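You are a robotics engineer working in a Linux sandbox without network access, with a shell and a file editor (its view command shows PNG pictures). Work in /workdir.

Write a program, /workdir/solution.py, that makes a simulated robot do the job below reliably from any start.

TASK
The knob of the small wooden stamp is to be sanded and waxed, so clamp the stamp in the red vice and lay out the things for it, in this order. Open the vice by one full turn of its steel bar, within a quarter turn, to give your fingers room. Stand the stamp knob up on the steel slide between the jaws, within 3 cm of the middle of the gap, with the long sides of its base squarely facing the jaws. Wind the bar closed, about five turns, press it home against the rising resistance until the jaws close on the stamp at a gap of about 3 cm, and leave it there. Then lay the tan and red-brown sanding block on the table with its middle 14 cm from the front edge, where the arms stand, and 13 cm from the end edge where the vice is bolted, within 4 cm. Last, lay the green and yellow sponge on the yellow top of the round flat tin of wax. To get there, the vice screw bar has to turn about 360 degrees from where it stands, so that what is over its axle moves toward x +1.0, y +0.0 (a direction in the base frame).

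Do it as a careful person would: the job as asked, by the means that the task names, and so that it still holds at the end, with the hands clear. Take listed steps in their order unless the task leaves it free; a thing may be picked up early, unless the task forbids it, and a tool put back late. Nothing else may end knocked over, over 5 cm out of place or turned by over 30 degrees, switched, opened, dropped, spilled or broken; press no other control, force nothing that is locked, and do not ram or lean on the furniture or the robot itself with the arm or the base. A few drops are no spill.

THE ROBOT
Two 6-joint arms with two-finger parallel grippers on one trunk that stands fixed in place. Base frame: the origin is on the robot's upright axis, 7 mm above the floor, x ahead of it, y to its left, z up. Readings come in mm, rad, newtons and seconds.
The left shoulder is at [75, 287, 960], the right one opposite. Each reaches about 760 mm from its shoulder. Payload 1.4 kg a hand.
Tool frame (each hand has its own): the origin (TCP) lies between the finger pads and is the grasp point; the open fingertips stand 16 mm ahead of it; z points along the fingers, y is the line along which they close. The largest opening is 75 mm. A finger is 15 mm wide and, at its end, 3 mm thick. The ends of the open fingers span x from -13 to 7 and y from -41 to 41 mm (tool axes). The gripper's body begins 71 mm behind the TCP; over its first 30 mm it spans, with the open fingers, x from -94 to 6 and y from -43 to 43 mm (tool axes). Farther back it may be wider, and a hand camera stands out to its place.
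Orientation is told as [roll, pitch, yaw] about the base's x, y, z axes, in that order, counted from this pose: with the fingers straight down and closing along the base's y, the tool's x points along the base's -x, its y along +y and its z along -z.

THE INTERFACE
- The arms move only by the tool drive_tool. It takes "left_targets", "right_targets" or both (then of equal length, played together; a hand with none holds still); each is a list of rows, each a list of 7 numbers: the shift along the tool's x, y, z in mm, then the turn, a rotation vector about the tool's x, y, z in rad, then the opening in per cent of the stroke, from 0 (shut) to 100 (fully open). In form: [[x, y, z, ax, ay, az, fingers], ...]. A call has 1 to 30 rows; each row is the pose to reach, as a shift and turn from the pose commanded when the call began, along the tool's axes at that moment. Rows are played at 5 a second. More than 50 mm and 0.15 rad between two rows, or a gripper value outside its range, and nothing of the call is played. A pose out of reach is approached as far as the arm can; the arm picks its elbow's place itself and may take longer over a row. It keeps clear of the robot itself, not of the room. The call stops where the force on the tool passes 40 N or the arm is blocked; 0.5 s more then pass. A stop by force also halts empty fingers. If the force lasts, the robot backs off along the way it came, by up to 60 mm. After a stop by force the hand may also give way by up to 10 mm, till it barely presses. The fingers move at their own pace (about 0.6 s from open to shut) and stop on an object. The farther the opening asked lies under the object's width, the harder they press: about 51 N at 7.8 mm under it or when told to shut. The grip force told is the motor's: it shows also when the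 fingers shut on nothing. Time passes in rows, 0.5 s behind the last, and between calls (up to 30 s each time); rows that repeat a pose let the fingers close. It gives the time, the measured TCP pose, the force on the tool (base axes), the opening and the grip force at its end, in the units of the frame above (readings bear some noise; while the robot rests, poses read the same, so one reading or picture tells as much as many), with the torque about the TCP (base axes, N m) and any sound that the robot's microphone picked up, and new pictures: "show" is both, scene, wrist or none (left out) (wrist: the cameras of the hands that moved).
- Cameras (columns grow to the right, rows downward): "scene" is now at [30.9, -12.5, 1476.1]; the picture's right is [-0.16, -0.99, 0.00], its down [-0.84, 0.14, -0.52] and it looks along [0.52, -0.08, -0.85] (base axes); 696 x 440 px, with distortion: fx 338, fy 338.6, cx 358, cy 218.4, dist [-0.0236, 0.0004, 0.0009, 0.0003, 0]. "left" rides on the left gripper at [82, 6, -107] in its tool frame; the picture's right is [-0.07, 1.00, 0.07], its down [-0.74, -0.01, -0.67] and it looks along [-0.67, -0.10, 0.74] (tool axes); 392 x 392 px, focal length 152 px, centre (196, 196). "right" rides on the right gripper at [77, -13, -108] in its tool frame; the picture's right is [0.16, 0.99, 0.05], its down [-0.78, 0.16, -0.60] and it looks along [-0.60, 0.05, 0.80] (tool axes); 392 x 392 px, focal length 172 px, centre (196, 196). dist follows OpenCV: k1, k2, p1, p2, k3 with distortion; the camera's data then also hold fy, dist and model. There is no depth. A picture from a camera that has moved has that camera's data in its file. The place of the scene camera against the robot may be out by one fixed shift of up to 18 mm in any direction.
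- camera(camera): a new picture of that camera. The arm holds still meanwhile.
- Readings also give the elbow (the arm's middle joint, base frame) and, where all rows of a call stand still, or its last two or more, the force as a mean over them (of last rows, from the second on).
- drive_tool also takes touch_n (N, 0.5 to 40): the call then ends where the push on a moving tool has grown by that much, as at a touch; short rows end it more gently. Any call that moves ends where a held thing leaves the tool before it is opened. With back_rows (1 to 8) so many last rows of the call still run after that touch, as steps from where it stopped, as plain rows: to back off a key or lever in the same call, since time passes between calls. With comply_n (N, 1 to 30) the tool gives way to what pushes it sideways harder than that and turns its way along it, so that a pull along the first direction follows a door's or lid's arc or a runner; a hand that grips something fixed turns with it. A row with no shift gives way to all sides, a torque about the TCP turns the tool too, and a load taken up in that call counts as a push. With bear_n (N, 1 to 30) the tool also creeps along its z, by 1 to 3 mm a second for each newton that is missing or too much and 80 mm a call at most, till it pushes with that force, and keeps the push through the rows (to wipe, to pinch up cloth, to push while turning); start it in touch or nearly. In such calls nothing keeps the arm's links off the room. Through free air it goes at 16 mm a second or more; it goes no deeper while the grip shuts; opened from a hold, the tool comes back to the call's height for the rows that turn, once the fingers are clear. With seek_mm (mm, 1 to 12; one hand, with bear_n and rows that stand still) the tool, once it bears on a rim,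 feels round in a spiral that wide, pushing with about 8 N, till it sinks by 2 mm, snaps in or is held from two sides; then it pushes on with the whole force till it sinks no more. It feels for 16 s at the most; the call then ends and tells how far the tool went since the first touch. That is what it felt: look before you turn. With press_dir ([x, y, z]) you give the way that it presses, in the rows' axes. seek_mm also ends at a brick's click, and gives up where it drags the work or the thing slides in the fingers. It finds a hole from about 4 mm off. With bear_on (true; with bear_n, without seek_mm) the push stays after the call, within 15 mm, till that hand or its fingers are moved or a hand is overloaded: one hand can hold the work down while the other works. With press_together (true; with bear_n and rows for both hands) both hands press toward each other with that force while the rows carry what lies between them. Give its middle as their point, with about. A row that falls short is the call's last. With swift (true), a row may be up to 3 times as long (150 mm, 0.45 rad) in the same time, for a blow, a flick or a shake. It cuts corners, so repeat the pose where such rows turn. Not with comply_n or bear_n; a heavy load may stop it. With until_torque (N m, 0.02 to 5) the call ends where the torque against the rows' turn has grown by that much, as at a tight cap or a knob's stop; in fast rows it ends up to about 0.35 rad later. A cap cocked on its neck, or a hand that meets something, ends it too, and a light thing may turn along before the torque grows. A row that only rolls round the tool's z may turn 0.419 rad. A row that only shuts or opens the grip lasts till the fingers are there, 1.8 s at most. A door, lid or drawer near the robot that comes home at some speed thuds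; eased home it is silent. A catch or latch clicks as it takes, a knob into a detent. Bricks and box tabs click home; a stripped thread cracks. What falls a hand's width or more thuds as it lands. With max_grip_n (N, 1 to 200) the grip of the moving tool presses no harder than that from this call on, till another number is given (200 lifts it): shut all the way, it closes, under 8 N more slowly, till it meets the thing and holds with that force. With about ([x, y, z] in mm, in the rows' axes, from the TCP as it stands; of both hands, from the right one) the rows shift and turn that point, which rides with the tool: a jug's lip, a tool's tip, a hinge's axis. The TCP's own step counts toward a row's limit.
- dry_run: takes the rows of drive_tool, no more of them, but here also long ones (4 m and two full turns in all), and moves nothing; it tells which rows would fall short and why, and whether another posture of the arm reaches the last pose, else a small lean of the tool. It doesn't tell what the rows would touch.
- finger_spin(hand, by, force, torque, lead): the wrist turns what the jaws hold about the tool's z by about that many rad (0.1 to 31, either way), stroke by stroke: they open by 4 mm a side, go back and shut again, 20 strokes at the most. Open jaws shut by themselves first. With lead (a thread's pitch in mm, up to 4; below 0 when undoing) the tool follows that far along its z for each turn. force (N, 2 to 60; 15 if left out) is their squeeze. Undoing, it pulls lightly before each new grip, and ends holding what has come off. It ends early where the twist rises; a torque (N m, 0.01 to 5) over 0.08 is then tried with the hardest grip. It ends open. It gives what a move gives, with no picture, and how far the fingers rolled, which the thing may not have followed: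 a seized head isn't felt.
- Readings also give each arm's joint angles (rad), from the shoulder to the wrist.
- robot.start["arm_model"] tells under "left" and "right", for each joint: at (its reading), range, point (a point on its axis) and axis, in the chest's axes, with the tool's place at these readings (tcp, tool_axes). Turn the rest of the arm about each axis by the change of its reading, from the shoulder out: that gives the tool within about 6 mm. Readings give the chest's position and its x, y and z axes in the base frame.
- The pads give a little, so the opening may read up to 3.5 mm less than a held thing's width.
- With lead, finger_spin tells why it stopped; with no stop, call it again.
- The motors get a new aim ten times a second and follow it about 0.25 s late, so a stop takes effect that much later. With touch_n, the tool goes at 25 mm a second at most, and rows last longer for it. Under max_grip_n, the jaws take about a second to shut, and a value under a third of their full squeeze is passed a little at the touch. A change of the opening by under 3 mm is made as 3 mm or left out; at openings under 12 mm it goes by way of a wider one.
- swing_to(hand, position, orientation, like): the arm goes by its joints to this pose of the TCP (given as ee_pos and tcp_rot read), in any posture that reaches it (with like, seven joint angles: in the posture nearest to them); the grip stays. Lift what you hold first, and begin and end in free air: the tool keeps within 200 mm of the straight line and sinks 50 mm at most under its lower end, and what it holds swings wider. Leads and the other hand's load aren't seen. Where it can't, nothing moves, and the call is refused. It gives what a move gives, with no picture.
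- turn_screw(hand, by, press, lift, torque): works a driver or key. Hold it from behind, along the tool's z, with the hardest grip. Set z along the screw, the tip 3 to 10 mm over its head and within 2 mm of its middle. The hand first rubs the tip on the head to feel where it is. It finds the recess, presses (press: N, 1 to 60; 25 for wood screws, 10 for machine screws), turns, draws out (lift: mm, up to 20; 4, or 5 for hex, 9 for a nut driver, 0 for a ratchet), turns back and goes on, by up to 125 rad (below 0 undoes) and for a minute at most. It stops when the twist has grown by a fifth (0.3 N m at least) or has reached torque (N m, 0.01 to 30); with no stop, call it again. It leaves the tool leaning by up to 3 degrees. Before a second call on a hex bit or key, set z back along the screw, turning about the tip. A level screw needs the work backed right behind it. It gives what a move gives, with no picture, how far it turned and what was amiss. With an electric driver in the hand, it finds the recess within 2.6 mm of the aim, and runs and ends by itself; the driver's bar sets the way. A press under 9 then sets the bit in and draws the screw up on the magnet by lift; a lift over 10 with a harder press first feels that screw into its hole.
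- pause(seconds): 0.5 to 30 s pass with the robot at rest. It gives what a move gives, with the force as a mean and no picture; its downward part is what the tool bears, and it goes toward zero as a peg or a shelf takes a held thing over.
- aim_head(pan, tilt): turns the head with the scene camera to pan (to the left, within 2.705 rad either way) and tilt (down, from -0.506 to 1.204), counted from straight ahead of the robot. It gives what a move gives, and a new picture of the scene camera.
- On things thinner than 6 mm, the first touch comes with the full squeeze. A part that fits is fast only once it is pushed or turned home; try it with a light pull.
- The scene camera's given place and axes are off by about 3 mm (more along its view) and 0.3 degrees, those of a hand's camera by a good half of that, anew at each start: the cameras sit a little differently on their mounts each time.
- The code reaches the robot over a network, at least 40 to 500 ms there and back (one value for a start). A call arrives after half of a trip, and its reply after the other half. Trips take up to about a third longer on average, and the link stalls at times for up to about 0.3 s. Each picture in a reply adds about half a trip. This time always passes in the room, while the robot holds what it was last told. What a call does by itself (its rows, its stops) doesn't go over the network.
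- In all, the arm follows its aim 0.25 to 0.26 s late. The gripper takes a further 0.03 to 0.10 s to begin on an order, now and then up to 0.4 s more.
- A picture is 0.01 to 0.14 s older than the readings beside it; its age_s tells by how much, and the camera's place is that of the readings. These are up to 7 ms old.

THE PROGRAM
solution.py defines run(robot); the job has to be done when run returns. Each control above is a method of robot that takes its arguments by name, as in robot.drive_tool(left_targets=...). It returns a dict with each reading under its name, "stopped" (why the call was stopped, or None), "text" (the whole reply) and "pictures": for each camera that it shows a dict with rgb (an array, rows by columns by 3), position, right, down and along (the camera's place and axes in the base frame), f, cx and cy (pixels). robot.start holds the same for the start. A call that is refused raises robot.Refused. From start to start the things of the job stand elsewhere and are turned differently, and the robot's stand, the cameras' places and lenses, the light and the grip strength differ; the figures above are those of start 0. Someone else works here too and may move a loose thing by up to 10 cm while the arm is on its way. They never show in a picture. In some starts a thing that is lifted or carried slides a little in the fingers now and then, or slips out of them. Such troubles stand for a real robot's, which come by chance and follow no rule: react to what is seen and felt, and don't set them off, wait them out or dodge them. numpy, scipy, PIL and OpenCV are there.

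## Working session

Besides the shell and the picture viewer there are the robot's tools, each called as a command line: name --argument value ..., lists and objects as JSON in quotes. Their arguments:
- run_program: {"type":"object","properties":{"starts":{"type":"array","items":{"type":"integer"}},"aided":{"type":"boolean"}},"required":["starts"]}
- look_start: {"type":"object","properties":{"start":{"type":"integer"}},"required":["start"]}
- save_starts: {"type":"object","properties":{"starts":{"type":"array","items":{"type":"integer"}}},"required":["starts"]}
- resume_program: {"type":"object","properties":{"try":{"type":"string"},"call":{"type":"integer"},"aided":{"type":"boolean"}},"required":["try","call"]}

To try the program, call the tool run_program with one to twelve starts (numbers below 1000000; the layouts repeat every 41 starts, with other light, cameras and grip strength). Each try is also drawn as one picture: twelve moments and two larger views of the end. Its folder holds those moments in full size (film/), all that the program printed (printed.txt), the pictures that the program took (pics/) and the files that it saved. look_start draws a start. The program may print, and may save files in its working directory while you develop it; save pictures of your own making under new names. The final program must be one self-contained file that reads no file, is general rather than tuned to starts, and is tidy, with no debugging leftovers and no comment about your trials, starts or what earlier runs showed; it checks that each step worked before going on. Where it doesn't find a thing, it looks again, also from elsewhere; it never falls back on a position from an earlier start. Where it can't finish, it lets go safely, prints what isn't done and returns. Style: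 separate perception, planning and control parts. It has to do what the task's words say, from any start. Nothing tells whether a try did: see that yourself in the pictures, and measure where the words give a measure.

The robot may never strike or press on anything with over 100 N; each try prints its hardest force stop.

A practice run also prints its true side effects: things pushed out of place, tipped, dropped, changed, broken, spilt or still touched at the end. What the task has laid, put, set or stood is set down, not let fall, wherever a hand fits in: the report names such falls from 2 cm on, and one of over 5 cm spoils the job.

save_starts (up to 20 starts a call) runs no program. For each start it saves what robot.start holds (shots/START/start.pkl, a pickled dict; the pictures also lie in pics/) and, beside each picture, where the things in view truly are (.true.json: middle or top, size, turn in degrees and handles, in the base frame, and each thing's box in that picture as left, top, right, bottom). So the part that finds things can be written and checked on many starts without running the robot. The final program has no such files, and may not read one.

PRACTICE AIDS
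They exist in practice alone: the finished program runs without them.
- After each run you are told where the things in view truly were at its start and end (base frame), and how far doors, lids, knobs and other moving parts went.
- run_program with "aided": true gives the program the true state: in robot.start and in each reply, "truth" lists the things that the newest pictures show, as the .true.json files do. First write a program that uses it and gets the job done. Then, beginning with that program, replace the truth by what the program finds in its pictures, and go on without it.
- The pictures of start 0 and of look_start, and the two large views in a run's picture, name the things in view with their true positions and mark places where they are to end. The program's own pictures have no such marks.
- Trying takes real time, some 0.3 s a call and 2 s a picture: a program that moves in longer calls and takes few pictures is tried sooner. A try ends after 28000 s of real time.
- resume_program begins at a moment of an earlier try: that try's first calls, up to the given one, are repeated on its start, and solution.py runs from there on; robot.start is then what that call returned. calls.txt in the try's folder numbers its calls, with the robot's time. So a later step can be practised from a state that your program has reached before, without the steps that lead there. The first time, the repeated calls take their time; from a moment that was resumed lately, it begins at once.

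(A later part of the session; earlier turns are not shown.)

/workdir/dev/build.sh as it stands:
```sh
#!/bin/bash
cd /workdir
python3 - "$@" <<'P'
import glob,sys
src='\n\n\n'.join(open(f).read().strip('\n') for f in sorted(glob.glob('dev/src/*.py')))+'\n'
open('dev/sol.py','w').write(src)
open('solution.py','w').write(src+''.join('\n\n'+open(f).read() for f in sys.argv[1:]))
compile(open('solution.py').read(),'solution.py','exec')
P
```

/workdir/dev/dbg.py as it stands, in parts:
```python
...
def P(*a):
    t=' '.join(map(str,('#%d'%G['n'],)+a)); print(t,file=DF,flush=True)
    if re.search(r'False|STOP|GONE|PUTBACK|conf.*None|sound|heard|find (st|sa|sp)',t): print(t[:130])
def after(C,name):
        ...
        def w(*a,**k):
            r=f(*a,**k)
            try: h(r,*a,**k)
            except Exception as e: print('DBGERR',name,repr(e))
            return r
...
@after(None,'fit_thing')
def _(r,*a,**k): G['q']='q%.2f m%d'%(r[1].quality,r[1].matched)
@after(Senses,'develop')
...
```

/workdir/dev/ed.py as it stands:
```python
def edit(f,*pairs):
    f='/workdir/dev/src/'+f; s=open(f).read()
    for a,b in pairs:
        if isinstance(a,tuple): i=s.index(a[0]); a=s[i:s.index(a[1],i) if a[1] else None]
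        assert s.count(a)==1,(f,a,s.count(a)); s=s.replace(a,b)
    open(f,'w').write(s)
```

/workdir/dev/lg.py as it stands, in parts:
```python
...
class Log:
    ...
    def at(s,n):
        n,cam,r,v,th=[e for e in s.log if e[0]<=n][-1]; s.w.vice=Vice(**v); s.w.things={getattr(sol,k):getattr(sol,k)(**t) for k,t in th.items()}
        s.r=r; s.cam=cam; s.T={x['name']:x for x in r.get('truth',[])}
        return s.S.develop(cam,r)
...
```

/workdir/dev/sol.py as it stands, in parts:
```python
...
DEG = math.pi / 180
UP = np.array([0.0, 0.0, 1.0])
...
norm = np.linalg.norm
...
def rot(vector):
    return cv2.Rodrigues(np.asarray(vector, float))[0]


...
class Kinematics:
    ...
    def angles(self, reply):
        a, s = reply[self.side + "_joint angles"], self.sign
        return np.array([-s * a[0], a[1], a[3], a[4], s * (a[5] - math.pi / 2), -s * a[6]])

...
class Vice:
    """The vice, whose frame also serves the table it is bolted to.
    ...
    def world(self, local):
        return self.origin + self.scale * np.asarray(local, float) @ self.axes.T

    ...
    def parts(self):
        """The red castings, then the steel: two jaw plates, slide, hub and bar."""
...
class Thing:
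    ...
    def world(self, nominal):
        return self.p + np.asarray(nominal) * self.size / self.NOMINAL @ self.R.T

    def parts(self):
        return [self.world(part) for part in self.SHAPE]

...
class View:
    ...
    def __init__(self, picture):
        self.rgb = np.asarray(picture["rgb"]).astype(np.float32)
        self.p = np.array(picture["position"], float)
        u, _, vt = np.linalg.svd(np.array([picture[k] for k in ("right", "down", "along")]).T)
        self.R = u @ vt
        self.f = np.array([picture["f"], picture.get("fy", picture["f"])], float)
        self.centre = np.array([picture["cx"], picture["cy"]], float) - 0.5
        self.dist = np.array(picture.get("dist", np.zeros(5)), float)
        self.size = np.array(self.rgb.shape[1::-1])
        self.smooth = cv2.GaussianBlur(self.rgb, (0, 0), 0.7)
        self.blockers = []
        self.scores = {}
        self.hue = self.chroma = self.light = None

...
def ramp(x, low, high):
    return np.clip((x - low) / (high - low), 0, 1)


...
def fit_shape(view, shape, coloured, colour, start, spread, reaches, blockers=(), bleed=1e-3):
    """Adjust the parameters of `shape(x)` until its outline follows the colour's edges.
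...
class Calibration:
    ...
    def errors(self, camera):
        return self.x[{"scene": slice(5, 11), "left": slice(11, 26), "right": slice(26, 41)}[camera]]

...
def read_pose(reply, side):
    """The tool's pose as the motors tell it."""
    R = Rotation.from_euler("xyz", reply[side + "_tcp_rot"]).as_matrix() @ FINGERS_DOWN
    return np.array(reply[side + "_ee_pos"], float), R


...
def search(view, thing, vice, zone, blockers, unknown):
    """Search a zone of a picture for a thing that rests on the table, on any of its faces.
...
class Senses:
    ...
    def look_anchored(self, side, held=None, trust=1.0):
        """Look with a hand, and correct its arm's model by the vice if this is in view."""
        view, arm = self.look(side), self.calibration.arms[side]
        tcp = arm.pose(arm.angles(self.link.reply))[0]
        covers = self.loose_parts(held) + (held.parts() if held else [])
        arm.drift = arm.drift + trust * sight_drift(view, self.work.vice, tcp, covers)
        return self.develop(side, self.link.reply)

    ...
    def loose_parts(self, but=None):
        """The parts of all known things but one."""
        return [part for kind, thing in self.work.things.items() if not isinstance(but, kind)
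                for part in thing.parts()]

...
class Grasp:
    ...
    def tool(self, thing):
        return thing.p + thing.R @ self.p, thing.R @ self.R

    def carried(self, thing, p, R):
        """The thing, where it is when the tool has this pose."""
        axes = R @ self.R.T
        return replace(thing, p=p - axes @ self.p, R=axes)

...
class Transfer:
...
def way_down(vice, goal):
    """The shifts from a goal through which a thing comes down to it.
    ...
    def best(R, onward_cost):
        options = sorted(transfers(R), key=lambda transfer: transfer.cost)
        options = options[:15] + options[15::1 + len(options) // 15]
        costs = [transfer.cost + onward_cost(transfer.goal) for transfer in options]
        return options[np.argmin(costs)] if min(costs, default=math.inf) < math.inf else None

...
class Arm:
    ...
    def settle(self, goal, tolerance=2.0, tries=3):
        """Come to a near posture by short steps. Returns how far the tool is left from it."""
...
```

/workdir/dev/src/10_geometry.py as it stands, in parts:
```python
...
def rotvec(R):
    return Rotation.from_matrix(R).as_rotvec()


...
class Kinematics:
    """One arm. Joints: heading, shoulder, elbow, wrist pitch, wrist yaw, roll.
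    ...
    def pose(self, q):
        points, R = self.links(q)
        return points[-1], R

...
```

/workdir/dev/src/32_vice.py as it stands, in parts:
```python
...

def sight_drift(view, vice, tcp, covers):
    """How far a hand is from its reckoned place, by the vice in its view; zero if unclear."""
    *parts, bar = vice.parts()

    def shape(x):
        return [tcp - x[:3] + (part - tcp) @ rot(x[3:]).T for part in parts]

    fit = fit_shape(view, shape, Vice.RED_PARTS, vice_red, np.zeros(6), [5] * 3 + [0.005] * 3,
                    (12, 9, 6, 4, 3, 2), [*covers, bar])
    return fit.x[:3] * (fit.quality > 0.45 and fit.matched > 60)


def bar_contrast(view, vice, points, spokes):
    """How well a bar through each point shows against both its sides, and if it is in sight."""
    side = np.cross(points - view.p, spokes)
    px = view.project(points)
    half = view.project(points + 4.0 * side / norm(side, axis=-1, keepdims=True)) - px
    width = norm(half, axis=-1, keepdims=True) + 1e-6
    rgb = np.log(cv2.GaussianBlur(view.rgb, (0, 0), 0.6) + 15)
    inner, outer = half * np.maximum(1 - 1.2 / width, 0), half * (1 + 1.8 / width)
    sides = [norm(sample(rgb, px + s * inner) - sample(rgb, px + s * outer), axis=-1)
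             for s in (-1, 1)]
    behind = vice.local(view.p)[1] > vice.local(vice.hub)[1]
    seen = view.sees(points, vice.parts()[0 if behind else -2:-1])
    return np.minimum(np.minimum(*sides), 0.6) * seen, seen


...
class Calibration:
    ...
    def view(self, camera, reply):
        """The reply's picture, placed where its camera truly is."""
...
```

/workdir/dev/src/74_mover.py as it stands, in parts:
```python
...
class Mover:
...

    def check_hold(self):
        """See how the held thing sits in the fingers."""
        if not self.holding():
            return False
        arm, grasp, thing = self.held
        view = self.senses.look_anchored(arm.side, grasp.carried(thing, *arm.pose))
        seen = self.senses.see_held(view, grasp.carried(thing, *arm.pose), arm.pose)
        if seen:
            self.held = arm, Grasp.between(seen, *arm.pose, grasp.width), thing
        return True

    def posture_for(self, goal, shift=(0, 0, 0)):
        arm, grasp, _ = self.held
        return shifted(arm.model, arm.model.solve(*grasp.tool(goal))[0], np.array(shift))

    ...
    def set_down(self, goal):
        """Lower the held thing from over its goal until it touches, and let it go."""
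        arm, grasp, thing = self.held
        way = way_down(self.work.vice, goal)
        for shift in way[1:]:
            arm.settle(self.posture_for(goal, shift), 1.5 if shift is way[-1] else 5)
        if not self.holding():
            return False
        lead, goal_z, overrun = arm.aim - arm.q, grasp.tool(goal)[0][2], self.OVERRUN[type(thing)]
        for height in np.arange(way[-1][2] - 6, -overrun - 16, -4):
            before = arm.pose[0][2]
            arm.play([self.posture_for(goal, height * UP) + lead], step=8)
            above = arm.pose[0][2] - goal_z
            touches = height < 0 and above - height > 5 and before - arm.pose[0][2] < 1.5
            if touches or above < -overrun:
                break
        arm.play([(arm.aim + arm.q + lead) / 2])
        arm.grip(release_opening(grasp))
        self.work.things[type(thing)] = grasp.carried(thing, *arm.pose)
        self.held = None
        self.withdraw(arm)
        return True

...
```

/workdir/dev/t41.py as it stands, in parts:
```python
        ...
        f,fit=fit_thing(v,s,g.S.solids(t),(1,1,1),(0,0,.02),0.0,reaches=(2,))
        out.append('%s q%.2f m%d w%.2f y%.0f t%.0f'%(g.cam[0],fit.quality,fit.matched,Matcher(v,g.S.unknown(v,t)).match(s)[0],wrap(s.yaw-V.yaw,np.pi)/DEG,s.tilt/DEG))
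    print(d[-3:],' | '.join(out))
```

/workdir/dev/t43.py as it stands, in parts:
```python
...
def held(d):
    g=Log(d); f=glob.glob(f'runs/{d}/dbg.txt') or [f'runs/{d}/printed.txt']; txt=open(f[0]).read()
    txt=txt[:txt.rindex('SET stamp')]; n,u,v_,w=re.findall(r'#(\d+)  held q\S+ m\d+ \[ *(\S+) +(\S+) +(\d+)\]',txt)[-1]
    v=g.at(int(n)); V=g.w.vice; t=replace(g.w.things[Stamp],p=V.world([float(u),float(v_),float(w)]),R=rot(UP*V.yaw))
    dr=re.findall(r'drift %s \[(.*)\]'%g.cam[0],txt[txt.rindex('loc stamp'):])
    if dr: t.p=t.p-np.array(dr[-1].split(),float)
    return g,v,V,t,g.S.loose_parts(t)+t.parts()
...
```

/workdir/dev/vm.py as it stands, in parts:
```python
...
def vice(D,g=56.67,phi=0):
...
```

View /workdir/pics/m.png

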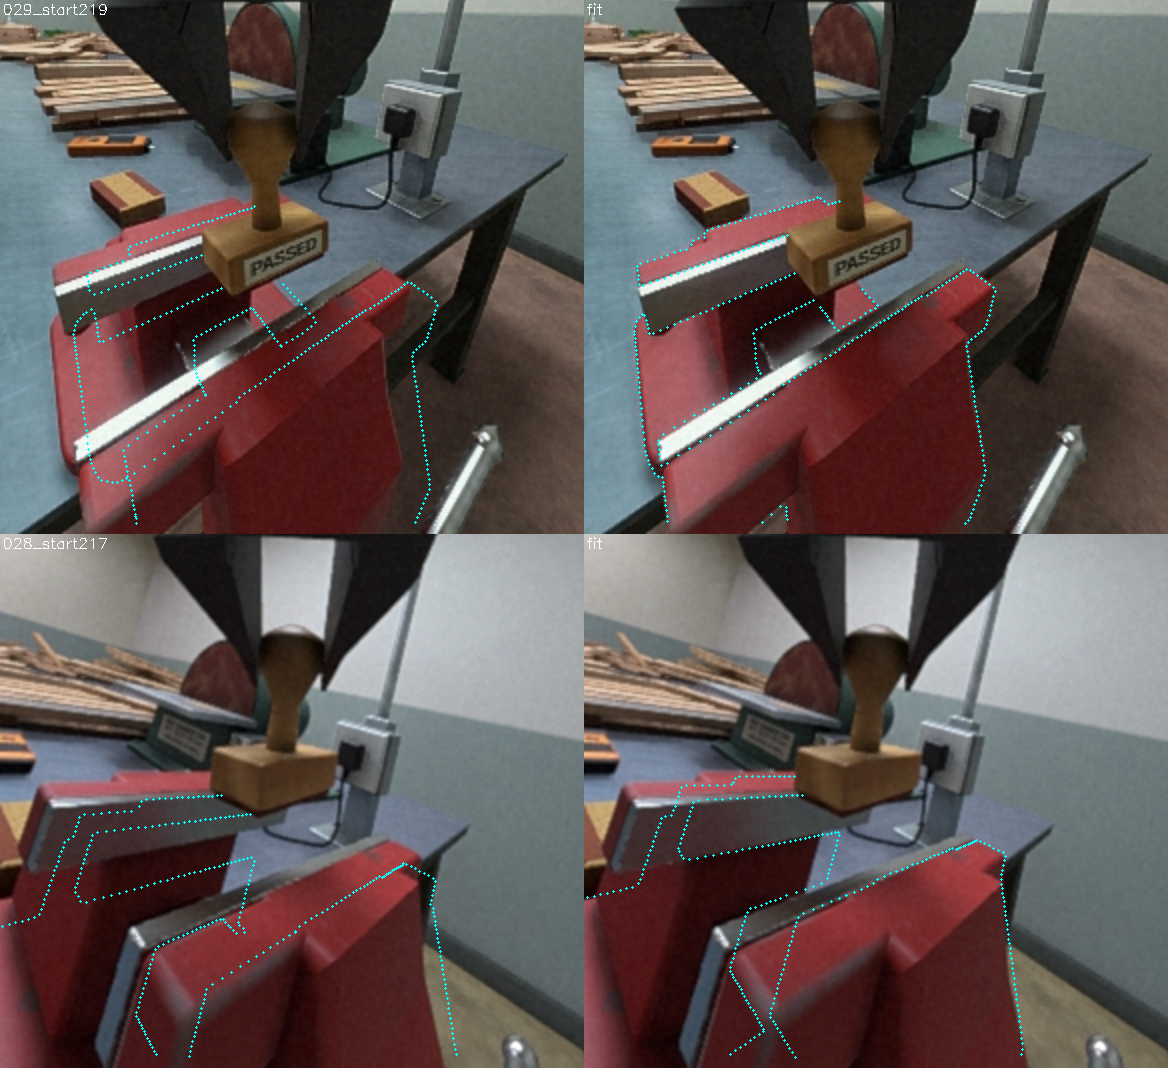

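```bash
cd /workdir && sed -n 123,200p dev/src/32_vice.py; awk -F'[# ]' '$2>=119 && $2<=141' runs/029_start219/trace.txt | cut -c1-150 | sed -E 's/ +/ /g'; sed -n 120,126p runs/029_start219/calls.txt
```

```text
class Calibration:
    """Joint estimate of the vice's pose, the head camera's error and the arms' errors."""

    HEAD_SPREAD = [5.0] * 3 + [0.004] * 3
    ARM_SPREAD = [0.025, 0.035, 0.06, 0.06, 0.05, 0.05] + [2.0, 2.0, 4.0] + [1.5] * 3 + [0.003] * 3

    def __init__(self, arms):
        self.arms = arms
        self.spread = np.array([40, 40, 40, 0.1, 0.05] + self.HEAD_SPREAD + 2 * self.ARM_SPREAD)
        self.x = np.zeros(len(self.spread))
        self.records = []

    def errors(self, camera):
        return self.x[{"scene": slice(5, 11), "left": slice(11, 26), "right": slice(26, 41)}[camera]]

    def mounting(self, camera, reply):
        """The camera's pose as it is read: for a hand's camera, in the tool frame."""
        view = View(reply["pictures"][camera])
        if camera == "scene":
            return None, view.p, view.R
        p, R = read_pose(reply, camera)
        return self.arms[camera].angles(reply), (view.p - p) @ R, R.T @ view.R

    def camera_pose(self, camera, q, place, axes):
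        error = self.errors(camera)[-6:]
        p, R = (np.zeros(3), np.eye(3)) if camera == "scene" else self.arms[camera].pose(q)
        return p + R @ (place + error[:3]), R @ axes @ rot(error[3:])

    def view(self, camera, reply):
        """The reply's picture, placed where its camera truly is."""
        view = View(reply["pictures"][camera])
        q, place, axes = self.mounting(camera, reply)
        view.p, view.R = self.camera_pose(camera, q, place, axes)
        if camera != "scene":
            view.blockers = hand_parts(*self.arms[camera].pose(q), reply[camera + "_gripper_width"])
            return view
        for side, arm in self.arms.items():
            joints, R = arm.links(arm.angles(reply))
            view.blockers += hand_parts(joints[-1], R, reply[side + "_gripper_width"])
            view.blockers += [rod(a - 40 * unit(b - a), b + 40 * unit(b - a), 42)
                              for a, b in zip(joints[:3], joints[1:4])]
            view.blockers += [joints[-1] + box((0, 103), (-22, 22), (-130, -90)) @ R.T]
        view.blockers = [DECK] + [part for part in view.blockers if view.frames(part, -150).any()]
        return view

    def add(self, camera, reply, sighting, vice):
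        """Take in one more sighting, and move `vice` and the arms' models to suit them all."""
        lever = np.vstack([np.cross(np.eye(3), sighting.place).T, np.eye(3)])
        wobble = 0.001 if camera == "scene" else 0.004
        covariance = sighting.covariance + np.diag([1, 1, 1, 0, 0, 0]) + wobble ** 2 * lever @ lever.T
        whiten = np.linalg.inv(np.linalg.cholesky(covariance))
        self.records.append((camera, self.mounting(camera, reply), sighting, whiten))
        before = np.array([*vice.origin, vice.yaw, vice.scale])

        def misfit(scaled):
            self.x = scaled * self.spread
            pose = before + self.x[:5]
            vice.origin, vice.yaw, vice.scale = pose[:3], pose[3], pose[4]
            for side, arm in self.arms.items():
                arm.offset, arm.shift = self.errors(side)[:6], self.errors(side)[6:9]
            pivot, axes = vice.world(Sighting.PIVOT), vice.axes
            off = [scaled, [(vice.table_z - bench_height(vice.scale)) / 8.0]]
            for name, mounting, seen, weight in self.records:
                p, R = self.camera_pose(name, *mounting)
                turn = R.T @ axes @ seen.axes.T
                off.append(weight @ np.r_[(pivot - p) @ R / vice.scale - seen.place,
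                                          (turn - turn.T)[[2, 0, 1], [1, 2, 0]] / 2])
            return np.concatenate(off)

        self.x[:5] = 0
        misfit(least_squares(misfit, self.x / self.spread, loss="soft_l1", f_scale=2.0,
                             max_nfev=25).x)


def read_pose(reply, side):
    """The tool's pose as the motors tell it."""
    R = Rotation.from_euler("xyz", reply[side + "_tcp_rot"]).as_matrix() @ FINGERS_DOWN
    return np.array(reply[side + "_ee_pos"], float), R
#119 r take<move<bring [-143.3 193.9 118.4] aim [ 3. -2.2 -2.3] dq [-7 3 3 -6 2 -4] w 29.4 F [ 0.2 0.2 -0.2] sp 13
#120 r carry<move<bring [ -5.4 -25.3 214.9] aim [ 2.8 -2.8 -0.7] dq [ -8 30 -54 30 6 0] w 29.4 F [-1. -0.2 -0.1] sp 10
#121 r nudge<settle<carry [ -4.3 -30.6 210. ] aim [ 2.5 -0.8 -1.4] dq [ -4 39 -68 37 6 0] w 29.4 F [-1.2 -0.2 -0.3] sp 8
#122 r trim<settle<carry [ -2.6 -28.7 212.9] aim [ 2.4 -0.2 -0.3] dq [ -3 22 -39 16 5 1] w 29.4 F [-0.5 0. -0.2] sp 7
#124 r nudge<settle<set_down [ 12.5 -36.1 196.5] aim [-0.4 3.2 12.4] dq [ 4 -25 7 -12 5 4] w 29.4 F [-0.6 -0.2 2.4] sp 13
#125 r nudge<settle<set_down [ 6.4 -27.2 174.9] aim [0. 2. 8.9] dq [ 3 -21 9 -12 -1 3] w 29.4 F [-0.3 -0.3 1.7] sp 28
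#126 r nudge<settle<set_down [ -1.9 -25.7 152.8] aim [0.9 1.9 8.4] dq [ 4 -19 9 -16 -6 11] w 29.4 F [-0.1 -0.4 1.6] sp 45
#127 r nudge<settle<set_down [ -2.5 -35.3 140.5] aim [ 2.4 -1.2 8.2] dq [ -3 -15 1 -9 -1 -2] w 29.4 F [-0.3 -0.5 1.7] sp 53
#128 r trim<settle<set_down [ -2. -38.1 140.3] aim [ 3.2 -1.5 8.2] dq [ -4 -15 2 -12 3 -10] w 29.4 F [-0.2 -0.4 1.7] sp 53
#129 r set_down<move<bring [ 0.7 -37.8 140.7] aim [ 1.4 -2.1 1.9] dq [ -6 -9 13 -16 7 -9] w 29.4 F [0.4 0.3 0.4] sp 53
#130 r set_down<move<bring [ -0.6 -39.3 135.2] aim [ 2.8 -0.6 3.4] dq [ -4 -8 9 -19 7 -7] w 29.4 F [0.5 0.4 0.5] sp 56
#131 r set_down<move<bring [ 0.3 -39. 133.5] aim [ 1.9 -0.8 1.2] dq [ -4 -5 9 -16 7 -7] w 29.4 F [0.5 0.4 0. ] sp 57
#132 r set_down<move<bring [ 0.1 -39.1 130.5] aim [ 2.2 -0.7 0.2] dq [ -4 -3 10 -19 7 -7] w 29.4 F [ 0.8 0.6 -0.3] sp 58
#133 r set_down<move<bring [ 0.3 -39. 127.2] aim [ 2.1 -0.7 -0.5] dq [ -4 -1 9 -17 7 -7] w 29.4 F [ 0.8 0.6 -0.4] sp 60
#134 r set_down<move<bring [ 1. -38.9 126.6] aim [ 1.4 -0.9 -3.9] dq [ -4 3 14 -20 7 -7] w 29.4 F [ 1.2 0.9 -1.2] sp 61
#135 r set_down<move<bring [ 1.7 -38.7 126.9] aim [ 1.7 -1.3 1.9] dq [ -4 -6 8 -13 5 -8] w 29.4 F [0.4 0.2 0.3] sp 61
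#136 r grip<set_down<move [ 2. -39.7 126.9] aim [ 1.4 -0.3 1.9] dq [ -2 -6 8 -14 3 1] w 40.3 F [0.4 0.2 0.2] sp 61
#137 r nudge<settle<withdraw [ 3.1 -39.4 137.1] aim [ 1.4 -0.3 8.4] dq [ -2 -10 -11 7 3 1] w 40.3 F [-1.1 -0.6 2. ] sp 55
#138 r nudge<settle<withdraw [ 3.6 -38.2 163.5] aim [ 0.3 -1.7 7.3] dq [ -4 -18 9 -8 3 1] w 40.3 F [-0.5 -0.4 1.7] sp 44
#139 r nudge<settle<withdraw [ 2.5 -38.5 176.2] aim [-0.3 -3. 8. ] dq [ -6 -23 13 -8 3 1] w 40.3 F [-0.6 -0.5 2. ] sp 39
#140 r grip<gap_views<stamp_stands [ 3.6 -39.2 177.1] aim [-1.4 -2.3 7.1] dq [ -4 -20 9 0 3 -3] w 0.0 F [-0.9 -0.6 1.9] sp 39
#141 r travel<hand_view<gap_views [-38.9 -34.6 184.6] aim [ 0.2 -0.2 -6.8] dq [ 0 13 5 -9 -4 4] w 0.0 F [ 3.4 0.3 -1.9] sp 187
120 217.3 s drive_tool
121 218.1 s drive_tool
122 219.0 s drive_tool
123 219.1 s camera
124 220.8 s drive_tool
125 222.1 s drive_tool
126 223.3 s drive_tool
```

```bash
cd /workdir && cat > dev/t44.py <<'E'
from t43 import *
def free(view,vice,tcp,covers):
    *parts,bar=vice.parts(); best=None
    shape=lambda x:[tcp-x[:3]+(part-tcp)@rot(x[3:]).T for part in parts]
    for st in ([0,0,0],[10,-8,-6]):
        fit=fit_shape(view,shape,Vice.RED_PARTS,vice_red,np.r_[st,0,0,0],[8]*3+[0.02]*3,(12,9,6,4,3,2),[*covers,bar])
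        if best is None or fit.quality>best.quality: best=fit
    return best
for d in sys.argv[1:]:
    g,v,V,t,cov=held(d); nh=[e[0] for e in g.log if e[2] is g.r][0]; print(d,(g.S.calibration.errors('right')[:6]/DEG),g.S.calibration.errors('right')[6:9])
    ns=sorted({e[0] for e in g.log if e[1]=='right' and e[0]<200})
    for n in ns:
        v=g.at(n); g.w.vice=replace(V,gap=g.w.vice.gap,bar=g.w.vice.bar); A=g.S.calibration.arms['right']; p,R=g.tool(); q=A.angles(g.r)
        f=free(v,g.w.vice,p,cov if n==nh else g.S.loose_parts())
        print(n,'H' if n==nh else ' ',(q/DEG).round().astype(int),'q%.2f m%d'%(f.quality,f.matched),f.x[:3].round(),-f.x[3:]/DEG,((g.r['pictures']['right']['position']-read_pose(g.r,'right')[0])@read_pose(g.r,'right')[1]).round())
E
python3 dev/t44.py 029_start219 028_start217 | sed -E 's/ +/ /g'
```

```text
029_start219 [ 1.4 -0.4 0.4 -4.3 -1.8 2.1] [-5.2 -1.4 3.3]
11 [19 12 79 50 -8 10] q0.94 m243 [1. 0. 2.] [-0. 0.3 -0. ] [ 84. -12. -111.]
13 [-16 34 61 71 55 -74] q0.74 m134 [ 1. 0. -2.] [0.3 0. 0.3] [ 84. -12. -111.]
15 [ -4 -10 125 19 40 -72] q0.84 m249 [-1. -3. 1.] [ 0.1 0. -0.1] [ 85. -13. -110.]
17 [ 31 -12 127 18 -37 69] q0.89 m185 [-1. -0. 2.] [-0.1 0. 0.1] [ 84. -12. -110.]
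19 [ 45 32 65 67 -55 70] q0.89 m228 [-0. -0. -2.] [ 0. -0.2 -0.1] [ 84. -12. -111.]Traceback (most recent call last):
  File "/workdir/dev/t44.py", line 15, in <module>
    print(n,'H' if n==nh else ' ',(q/DEG).round().astype(int),'q%.2f m%d'%(f.quality,f.matched),f.x[:3].round(),-f.x[3:]/DEG,((g.r['pictures']['right']['position']-read_pose(g.r,'right')[0])@read_pose(g.r,'right')[1]).round())
                                                                                                                               ~~~~~~~~~~~~~~~^^^^^^^^^
KeyError: 'right'
```

```bash
cd /workdir && sed -i "s/        v=g.at(n); g.w.vice=/        v=g.at(n)\n        if g.cam!='right': continue\n        g.w.vice=/" dev/t44.py && python3 dev/t44.py 029_start219 028_start217 028_start206 2>&1| sed -E 's/ +/ /g' | tail -n +7
```

```text
38 [-23 65 102 -49 67 66] q0.59 m179 [-2. -5. 4.] [-1. 1.3 -0.4] [ 84. -12. -111.]
55 [-21 51 98 -33 65 69] q0.71 m164 [ 0. -2. -1.] [0.7 0.5 0.1] [ 84. -13. -111.]
75 [-23 45 111 -37 66 66] q0.78 m201 [ 0. -2. 0.] [0.5 0.9 0.2] [ 84. -13. -111.]
85 [-22 52 95 -30 65 68] q0.65 m136 [ 1. -2. -0.] [0.9 0.3 0.3] [ 84. -13. -111.]
96 [-23 65 103 -50 66 66] q0.58 m179 [-2. -2. 3.] [-0.9 1.3 -0.1] [ 84. -12. -111.]
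102 [ 27 56 35 78 41 -70] q0.96 m98 [ 13. -11. -2.] [-0. 0.7 -0.9] [ 84. -13. -110.]
107 [ 32 57 43 68 41 -67] q0.83 m19 [10. -8. -6.] [ 0.2 0.3 -0.1] [ 85. -12. -110.]
123 H [ 9 50 32 71 20 -37] q0.78 m263 [13. -9. -7.] [-0. 0.5 -1.2] [ 84. -13. -111.]
142 [ 19 13 114 -8 -17 6] q0.74 m256 [ 0. -1. 1.] [-0.2 0.5 -0. ] [ 85. -13. -110.]
146 [-25 49 116 -44 67 62] q0.82 m246 [ 1. -5. 2.] [-0.1 0.2 -0.4] [ 85. -13. -111.]
161 [-22 72 88 -43 66 68] q0.54 m129 [1. 1. 1.] [0. 0.2 0.2] [ 84. -13. -111.]
179 [-23 67 102 -50 66 66] q0.71 m209 [ 0. -2. 0.] [-0.3 -0.1 0.1] [ 84. -13. -111.]
199 [-24 59 113 -50 66 64] q0.72 m239 [ 0. -1. 2.] [-0.1 0.4 -0.1] [ 85. -13. -111.]
028_start217 [ 1.9 -0.6 -0.7 -5.3 -2.9 1.1] [-2.8 0.1 2.4]
11 [16 17 89 18 -5 3] q0.87 m239 [-2. -2. 0.] [ 0. -0. -0.1] [ 87. -3. -110.]
13 [ 47 41 50 49 -45 81] q0.92 m197 [-0. 1. -1.] [-0.2 -0.2 0. ] [ 87. -4. -110.]
15 [ -4 35 59 63 53 -102] q0.64 m123 [ 7. -0. -6.] [ 0.2 0.3 -0.6] [ 87. -4. -110.]
17 [ 46 7 94 39 -44 80] q0.93 m177 [-1. -1. 0.] [-0. -0.3 0.4] [ 87. -4. -110.]
19 [ 3 1 103 31 37 -70] q0.83 m184 [-4. -2. 2.] [ 0.6 -0.4 0. ] [ 87. -3. -109.]
38 [ -9 84 57 -30 63 77] q0.56 m196 [ 3. -8. -6.] [-0.2 0.9 -0.9] [ 87. -3. -110.]
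56 [ -8 75 48 -12 62 77] q0.72 m162 [ 12. -7. -11.] [ 0.6 0.8 -0.4] [ 87. -3. -110.]
75 [ -9 63 73 -26 62 77] q0.77 m216 [ 2. -4. -4.] [ 0.5 0.6 -0.4] [ 87. -3. -110.]
86 [ -8 75 47 -11 62 77] q0.70 m155 [ 12. -8. -11.] [ 0.6 0.7 -0.4] [ 87. -4. -110.]
97 [ -9 79 64 -33 63 77] q0.60 m207 [ 1. -5. -4.] [ 0. 0.6 -1. ] [ 87. -3. -109.]
104 [ 46 35 86 6 -12 8] q0.88 m147 [-1. 1. 1.] [-0.6 0. -0.3] [ 87. -3. -109.]
108 [ 45 48 73 7 -13 8] q0.86 m151 [-2. 0. 0.] [-0.7 0.3 -0.2] [ 87. -3. -109.]
119 H [ 17 54 38 34 14 -20] q0.73 m244 [ 19. -4. -13.] [-0.6 0.9 -0.4] [ 87. -3. -110.]
138 [ 22 51 54 23 -33 18] q0.59 m187 [10. -6. -8.] [-0.4 1.1 -0.1] [ 87. -3. -110.]
142 [-10 64 82 -36 63 76] q0.78 m232 [-1. -5. -1.] [ 0. 0. -0.6] [ 87. -3. -110.]
157 [ -8 91 41 -23 58 78] q0.62 m187 [ 10. -8. -11.] [-0.4 0.1 -0.9] [ 87. -4. -110.]
177 [ -9 80 65 -34 62 77] q0.59 m213 [ 0. -4. -5.] [ 0.1 0.9 -0.8] [ 87. -3. -110.]
188 [ -8 91 42 -23 58 78] q0.56 m166 [ 10. -5. -10.] [-0.2 -0.2 -0.6] [ 87. -4. -109.]
028_start206 [ 1.3 0.1 -0. -4.8 0. 1.1] [-8.6 -1.1 2.4]
11 [26 19 84 20 2 -1] q0.87 m176 [-3. -1. 1.] [-0.2 0.1 0.1] [ 83. -6. -109.]
13 [-11 38 47 57 46 -83] q0.78 m129 [ 5. -4. -1.] [ 0.5 0.5 -0.5] [ 83. -7. -109.]
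15 [ 41 42 48 63 -52 99] q0.87 m206 [ 0. -1. -3.] [ 0.1 -0.4 -0.1] [ 84. -8. -108.]
17 [ -3 5 95 37 41 -75] q0.82 m211 [-2. -4. 4.] [0.4 0. 0.4] [ 83. -6. -109.]
19 [ 40 3 97 36 -41 74] q0.90 m161 [-2. 2. -1.] [-0.2 -0.4 0.2] [ 83. -7. -109.]
39 [-11 83 51 -24 63 75] q0.57 m164 [ 4. -17. -3.] [-0.7 1.4 -0.4] [ 83. -7. -109.]
57 [ -8 75 41 -12 59 80] q0.67 m119 [ 11. -14. -10.] [ 0.6 1.4 -0.4] [ 82. -7. -109.]
76 [ -9 64 65 -19 62 76] q0.77 m193 [ 1. -9. -1.] [0.5 0.9 0.3] [ 82. -7. -109.]
86 [ -9 75 41 -11 60 80] q0.70 m123 [ 10. -14. -11.] [ 0.8 1.3 -0.4] [ 83. -7. -109.]
98 [-10 79 59 -28 62 75] q0.60 m180 [ 2. -10. 0.] [-0.9 1.1 -0.1] [ 83. -7. -109.]
105 [ 26 46 61 23 32 -22] q0.82 m98 [ 4. -8. -3.] [-1. 1.7 0.6] [ 83. -6. -109.]
110 [ 30 60 42 27 30 -21] q0.83 m86 [ 14. -13. -12.] [ 1.3 0.7 -0.2] [ 83. -7. -109.]
123 H [ 21 53 34 33 -10 -7] q0.80 m229 [ 14. -7. -13.] [ 0.1 0.7 -0.2] [ 82. -7. -109.]
145 [ 22 47 54 25 -35 17] q0.64 m195 [ 7. -4. -5.] [0. 0.5 0.4] [ 83. -7. -109.]
149 [-12 64 75 -29 63 74] q0.80 m216 [-3. -9. 1.] [ 0.2 0.3 -0. ] [ 83. -7. -109.]
164 [ -9 89 41 -23 53 78] q0.70 m158 [ 8. -14. -8.] [-0.3 1.1 -0.3] [ 83. -7. -109.]
184 [-10 80 58 -28 62 75] q0.55 m171 [ 3. -11. -2.] [-0.2 1.3 -0.1] [ 83. -6. -109.]
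195 [ -8 89 40 -23 54 78] q0.63 m154 [ 10. -14. -8.] [-0.1 0.9 -0.3] [ 82. -7. -109.]
```

```bash
cd /workdir && sed -n 55,133p dev/src/10_geometry.py; cat > dev/t45.py <<'E'
from t43 import *
for d in sys.argv[1:]:
    g=Log(d); print(d)
    for e in g.log:
        if e[1]=='right' and 30<e[0]<200:
            r=e[2]; K=Kinematics('right'); q=K.angles(r); p,R=read_pose(r,'right')
            print(e[0],(q/DEG).round().astype(int)[1:4],p-K.pose(q)[0],rotvec(R@K.pose(q)[1].T)/DEG,r['chest position'],r['right_joint angles'][2])
E
python3 dev/t45.py 028_start217 | sed -E 's/ +/ /g'
```

```text
def apart(a, b):
    """The distance between two points, as seen from above."""
    return math.hypot(a[0] - b[0], a[1] - b[1])


def wrap(angle, period=2 * math.pi):
    return (angle + period / 2) % period - period / 2


def tool_axes(heading, lean, roll=0.0):
    """Axes of a tool that leans from straight down toward a heading, rolled about itself."""
    return rot(UP * heading) @ rot([0, -lean, 0]) @ FINGERS_DOWN @ rot(UP * roll)


class Kinematics:
    """One arm. Joints: heading, shoulder, elbow, wrist pitch, wrist yaw, roll.

    Joint angles are always the motors' readings. `offset` and `shift`, found by
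    calibration, lead from them to where the arm truly is. `drift` is what is still amiss
    about the present posture, as far as it has been seen.
    """

    STUB, UPPER, FORE, BEND, WRIST, HAND, CRANK = 20.0, 264.0, 252.2, 0.2402, 74.0, 166.4, 44.0
    LOW = np.array([-2.58, -1.535, 0.3, -1.535, -1.535, -2.059])
    HIGH = np.array([2.58, 2.059, 3.054, 1.535, 1.535, 2.059])

    def __init__(self, side):
        self.side = side
        self.sign = 1.0 if side == "left" else -1.0
        self.mount = np.array([60.0, 300.0 * self.sign, 960.0])
        self.offset = np.zeros(6)
        self.shift = np.zeros(3)
        self.drift = np.zeros(3)

    def angles(self, reply):
        a, s = reply[self.side + "_joint angles"], self.sign
        return np.array([-s * a[0], a[1], a[3], a[4], s * (a[5] - math.pi / 2), -s * a[6]])

    def links(self, q):
        """Places of shoulder, elbow, both wrist joints and the TCP, and the tool's axes."""
        q = q + self.offset
        out = level(q[0])
        pitch = q[1] + q[2] + q[3]
        points = [self.mount + self.shift + self.drift + self.STUB * out]
        for length, a in ((self.UPPER, q[1]), (self.FORE, q[1] + q[2] - self.BEND),
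                          (self.WRIST, pitch)):
            points.append(points[-1] + length * (math.sin(a) * out + math.cos(a) * UP))
        R = rot(UP * q[0]) @ rot([0, pitch, 0]) @ rot([-q[4], 0, 0]) @ rot(UP * q[5])
        points.append(points[-1] + R @ [self.CRANK, 0, self.HAND])
        return np.array(points), R

    def pose(self, q):
        points, R = self.links(q)
        return points[-1], R

    def solve(self, p, R):
        """Joint angles for a tool pose, and the reach that is left over (mm)."""
        z = R[:, 2]
        wrist = p - self.HAND * z - self.CRANK * R[:, 0] - self.mount - self.shift - self.drift
        heading = heading_of(wrist)
        out = level(heading)
        yaw = math.asin(max(-1.0, min(1.0, z[1] * out[0] - z[0] * out[1])))
        pitch = math.atan2(z @ out, z[2]) % (2 * math.pi)
        r = wrist @ out - self.STUB - self.WRIST * math.sin(pitch)
        h = wrist[2] - self.WRIST * math.cos(pitch)
        a, b, span = self.UPPER, self.FORE, math.hypot(r, h)
        bend = math.acos(max(-1.0, min(0.99, (span ** 2 - a * a - b * b) / (2 * a * b))))
        shoulder = math.atan2(r, h) - math.atan2(b * math.sin(bend), a + b * math.cos(bend))
        elbow = bend + self.BEND
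        unrolled = out * math.cos(pitch) - UP * math.sin(pitch)
        roll = math.atan2(-unrolled @ R[:, 1], unrolled @ R[:, 0])
        q = np.array([heading, shoulder, elbow, pitch - shoulder - elbow, yaw, roll])
        return q - self.offset, a + b - span

    def reach(self, p, R, spare=10.0, margin=0.1):
        """Joint angles for a tool pose, or None if it isn't comfortably in range."""
        q, left = self.solve(p, R)
        inside = (q > self.LOW + margin).all() and (q < self.HIGH - margin).all()
        return q if inside and left >= spare else None
028_start217
31 [17 89 18] [-0.2 -0.5 -0.4] [-0. 0.1 -0. ] [-0.1, -0.0, 960.0] 0.0
31 [41 50 49] [-0. 0.3 0.2] [ 0.1 -0.1 -0.1] [-0.1, -0.0, 960.0] 0.0
31 [35 59 63] [-0.2 0.1 -0.2] [ 0.1 0. -0.1] [-0.1, -0.0, 960.0] 0.0
31 [ 7 94 39] [-0.2 -0. -0.3] [-0.1 0. -0. ] [-0.1, -0.0, 960.0] 0.0
31 [ 1 103 31] [ 0.1 -0. 0.7] [ 0.1 -0.1 -0. ] [-0.1, -0.0, 960.0] 0.0
38 [ 84 57 -30] [-0.1 -0.2 -0.1] [0. 0.1 0.1] [-0.1, -0.0, 960.0] 0.0
56 [ 75 48 -12] [-0.1 0.5 0.6] [-0. -0.1 0.1] [-0.1, -0.0, 960.0] 0.0
75 [ 63 73 -26] [-0.1 0.3 0.1] [-0. -0. 0.] [-0.1, -0.0, 960.0] 0.0
86 [ 75 47 -11] [ 0.3 -0.7 0.5] [-0. -0.1 -0.1] [-0.1, -0.0, 960.0] 0.0
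97 [ 79 64 -33] [ 0.1 -0.4 0.1] [-0. -0. -0.1] [-0.1, -0.0, 960.0] 0.0
104 [35 86 6] [-0.1 0.4 0.5] [ 0. -0. 0.] [-0.1, -0.0, 960.0] 0.0
108 [48 73 7] [ 0.1 -0.5 0.3] [ 0. -0.1 -0. ] [-0.1, -0.0, 960.0] 0.0
119 [54 38 34] [ 0.5 -0.1 -0.2] [-0.1 -0. -0.1] [-0.1, -0.0, 960.0] 0.0
138 [51 54 23] [-0.3 -0.5 -0.1] [ 0. -0. -0.] [-0.1, -0.0, 960.0] 0.0
142 [ 64 82 -36] [-0.1 0.1 -0.4] [-0. 0.1 0. ] [-0.1, -0.0, 960.0] 0.0
157 [ 91 41 -23] [ 0.1 -0.8 -0.5] [ 0.1 0.1 -0.1] [-0.1, -0.0, 960.0] 0.0
177 [ 80 65 -34] [-0.1 -0.4 -0.4] [-0. 0.1 -0.1] [-0.1, -0.0, 960.0] 0.0
188 [ 91 42 -23] [-0.2 0.6 -0.1] [-0. -0.1 0.1] [-0.1, -0.0, 960.0] 0.0
```

```bash
cd /workdir && cat > dev/t46.py <<'E'
from t43 import *
def sd(view,vice,tcp,covers,reaches=(12,9,6,4,3,2),bleed=1e-3,ro=.005):
    *parts,bar=vice.parts()
    shape=lambda x:[tcp-x[:3]+(part-tcp)@rot(x[3:]).T for part in parts]
    return fit_shape(view,shape,Vice.RED_PARTS,vice_red,np.zeros(6),[5]*3+[ro]*3,reaches,[*covers,bar],bleed)
ok=lambda f:f.x[:3]*(f.quality>.45 and f.matched>60)
E=[]; vec=lambda s:np.array(s.split(),float)
for d in sorted(glob.glob('runs/02[89]_*')):
    d=d[5:]; g,v,V,t,cov=held(d); p=g.tool()[0]
    fs=[sd(v,V,p,cov),sd(v,V,p,cov,(30,24,18,12,9,6,4,3,2))]
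    if norm(fs[0].x[:3]-fs[1].x[:3])>2 or fs[0].quality<.6: print(d,*['%s q%.2f'%(f.x[:3].round(),f.quality) for f in fs])
    txt=open((glob.glob(f'runs/{d}/dbg.txt') or [f'runs/{d}/printed.txt'])[0]).read()
    for K in (Block,Sponge):
        i=txt.rindex('SET '+K.NAME); n=int(re.findall(r'#(\d+)  held',txt[:i])[-1]); a=vec(re.search(r'True \[(.*?)\]',txt[i:])[1]); b=vec(re.search(r'loc %s \[(.*?)\]'%K.NAME,txt[i:])[1])
        v=g.at(n); V=g.w.vice; p=g.tool()[0]; th=replace(g.w.things[K],p=V.world(a)+35*UP); cov=g.S.loose_parts(th)+th.parts()
        f=sd(v,V,p,cov)
        if ok(f).any():
            true=f.x[:3]+V.world(b)-V.world(a)
            E.append([K is Sponge,norm(v.p-V.world([0,30,60])),*true[:2],*(f.x[:3]-true)[:2],*(sd(v,V,p,cov,bleed=.4).x[:3]-true)[:2]])
E=np.array(E)
for k in (0,1): e=E[E[:,0]==k]; print(len(e),e.mean(0),np.sqrt((e**2).mean(0)))
E
python3 dev/t46.py; grep -n "def way_down" -A12 dev/src/54_grasps.py;  grep -n "def stamp_goals" -A22 dev/src/54_grasps.py
```

```text
028_start217 [ -8. -10.  -8.] q0.29 [ 18.  -4. -13.] q0.72
029_start225 [ 2.  0. -2.] q0.59 [ 2.  0. -2.] q0.59
15 [  0.  340.6  -0.4   1.3   2.3   0.6   2.4   0.5] [  0.  341.9   2.5   4.2   3.6   2.7   3.6   2.6]
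6 [  1.  485.4   0.3  -2.6  -1.7   5.9  -0.9   5.2] [  1.  485.9   2.8   4.4   2.8   6.6   2.3   5.8]
148:def way_down(vice, goal):
149-    """The shifts from a goal through which a thing comes down to it.
150-
151-    Between the jaws, they lead down the middle of the gap and only then across.
152-    """
153-    _, v, w = vice.local(goal.p)
154-    if v > 0 or w < vice.SLIDE_TOP - 5:
155-        return [35 * UP, 12 * UP]
156-    mid_gap = vice.axes[:, 1] * vice.scale * (-vice.gap / 2 - 3 - v)
157-    return [mid_gap + 85 * UP, mid_gap + 22 * UP, 10 * UP]
158-
159-
160-def goals_around(thing, spot, misses, space):
132:def stamp_goals(stamp, work):
133-    """Poses in which to let the stamp go on the slide, with their costs.
134-
135-    The slide travels with the moving jaw, so only a stamp that stands next to this jaw
136-    is still upright when both meet it. Its knob is held a little off the jaw, to leave
137-    room for a finger, and toward the arm if reach demands it; let go, it rights itself.
138-    """
139-    vice, goals = work.vice, []
140-    for turn, off_jaw, (lean, nearer) in itertools.product(
141-            (0, math.pi), (0, 4), ((0, 0), (0, 5), (4, 5), (8, 5))):
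142-        R = vice.axes @ rot([-8 * DEG, -lean * DEG, 0]) @ rot(UP * turn)
143-        foot = vice.world([-nearer, 16 + off_jaw - vice.gap, vice.SLIDE_TOP + 2 + 0.37 * lean])
144-        goals.append((0.1 * nearer + 0.3 * lean + off_jaw, replace(stamp, p=foot, R=R)))
145-    return sorted(goals, key=lambda goal: goal[0])
146-
147-
148-def way_down(vice, goal):
149-    """The shifts from a goal through which a thing comes down to it.
150-
151-    Between the jaws, they lead down the middle of the gap and only then across.
152-    """
153-    _, v, w = vice.local(goal.p)
154-    if v > 0 or w < vice.SLIDE_TOP - 5:
```

```bash
cd /workdir && cat > /tmp/e.py <<'E'
import sys; sys.path.insert(0,'/workdir/dev')
from ed import edit
edit('32_vice.py',(("def sight_drift","def bar_contrast"),'''def sight_drift(view, vice, tcp, covers):
    """How far a hand is from its reckoned place, by the vice; zero if this is unclear or far."""
    *parts, bar = vice.parts()
    distance = norm(view.p - vice.world([0, 0, 100]))

    def shape(x):
        return [tcp - x[:3] + (part - tcp) @ rot(x[3:]).T for part in parts]

    fit = max((fit_shape(view, shape, Vice.RED_PARTS, vice_red, np.zeros(6), [5] * 3 + [0.005] * 3,
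                         (*coarse, 12, 9, 6, 4, 3, 2), [*covers, bar])
               for coarse in ((), (30, 24, 18))), key=lambda fit: fit.matched)
    return fit.x[:3] * (fit.quality > 0.45 and fit.matched > 60) * ramp(-distance, -450, -330)


'''),
("""        return self.x[{"scene": slice(5, 11), "left": slice(11, 26), "right": slice(26, 41)}[camera]]
""","""        return self.x[self.SHARES[camera]]
"""),
("""[1.5] * 3 + [0.003] * 3
""","""[1.5] * 3 + [0.003] * 3
    SHARES = {"scene": slice(5, 11), "left": slice(11, 26), "right": slice(26, 41)}
"""),
("""        wobble = 0.001 if camera == "scene" else 0.004
        covariance = sighting.covariance + np.diag([1, 1, 1, 0, 0, 0]) + wobble ** 2 * lever @ lever.T
""","""        wobble = lever * (0.001 if camera == "scene" else 0.004)
        covariance = sighting.covariance + np.diag([1, 1, 1, 0, 0, 0]) + wobble @ wobble.T
"""))
edit('74_mover.py',
('''    def check_hold(self):
''','''    def look_past(self):
        """Look with the hand past the held thing, and correct the arm's model by the vice."""
        arm, grasp, thing = self.held
        return self.senses.look_anchored(arm.side, grasp.carried(thing, *arm.pose))

    def check_hold(self):
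'''),
("""        view = self.senses.look_anchored(arm.side, grasp.carried(thing, *arm.pose))
        seen =""","""        view = self.look_past()
        seen ="""),
("""        way = way_down(self.work.vice, goal)
        for shift in way[1:]:
            arm.settle(self.posture_for(goal, shift), 1.5 if shift is way[-1] else 5)
""","""        _, *way, last = way_down(self.work.vice, goal)
        for shift in way:
            arm.settle(self.posture_for(goal, shift), 5)
            self.look_past()
        arm.settle(self.posture_for(goal, last), 1.5)
"""),("np.arange(way[-1][2] - 6,","np.arange(last[2] - 6,"))
E
python3 /tmp/e.py; cat >> dev/dbg.py <<'E'
@after(None,'fit_shape')
def _(r,*a,**k): G['f']=G.get('f',[])[-1:]+['q%.2f m%d %s'%(r.quality,r.matched,r.x[:3].round())]
@after(Mover,'look_past')
def _(r,s): P(' past',*G['f'])
E
dev/build.sh dev/dbg.py
```

```text
(no output)
```

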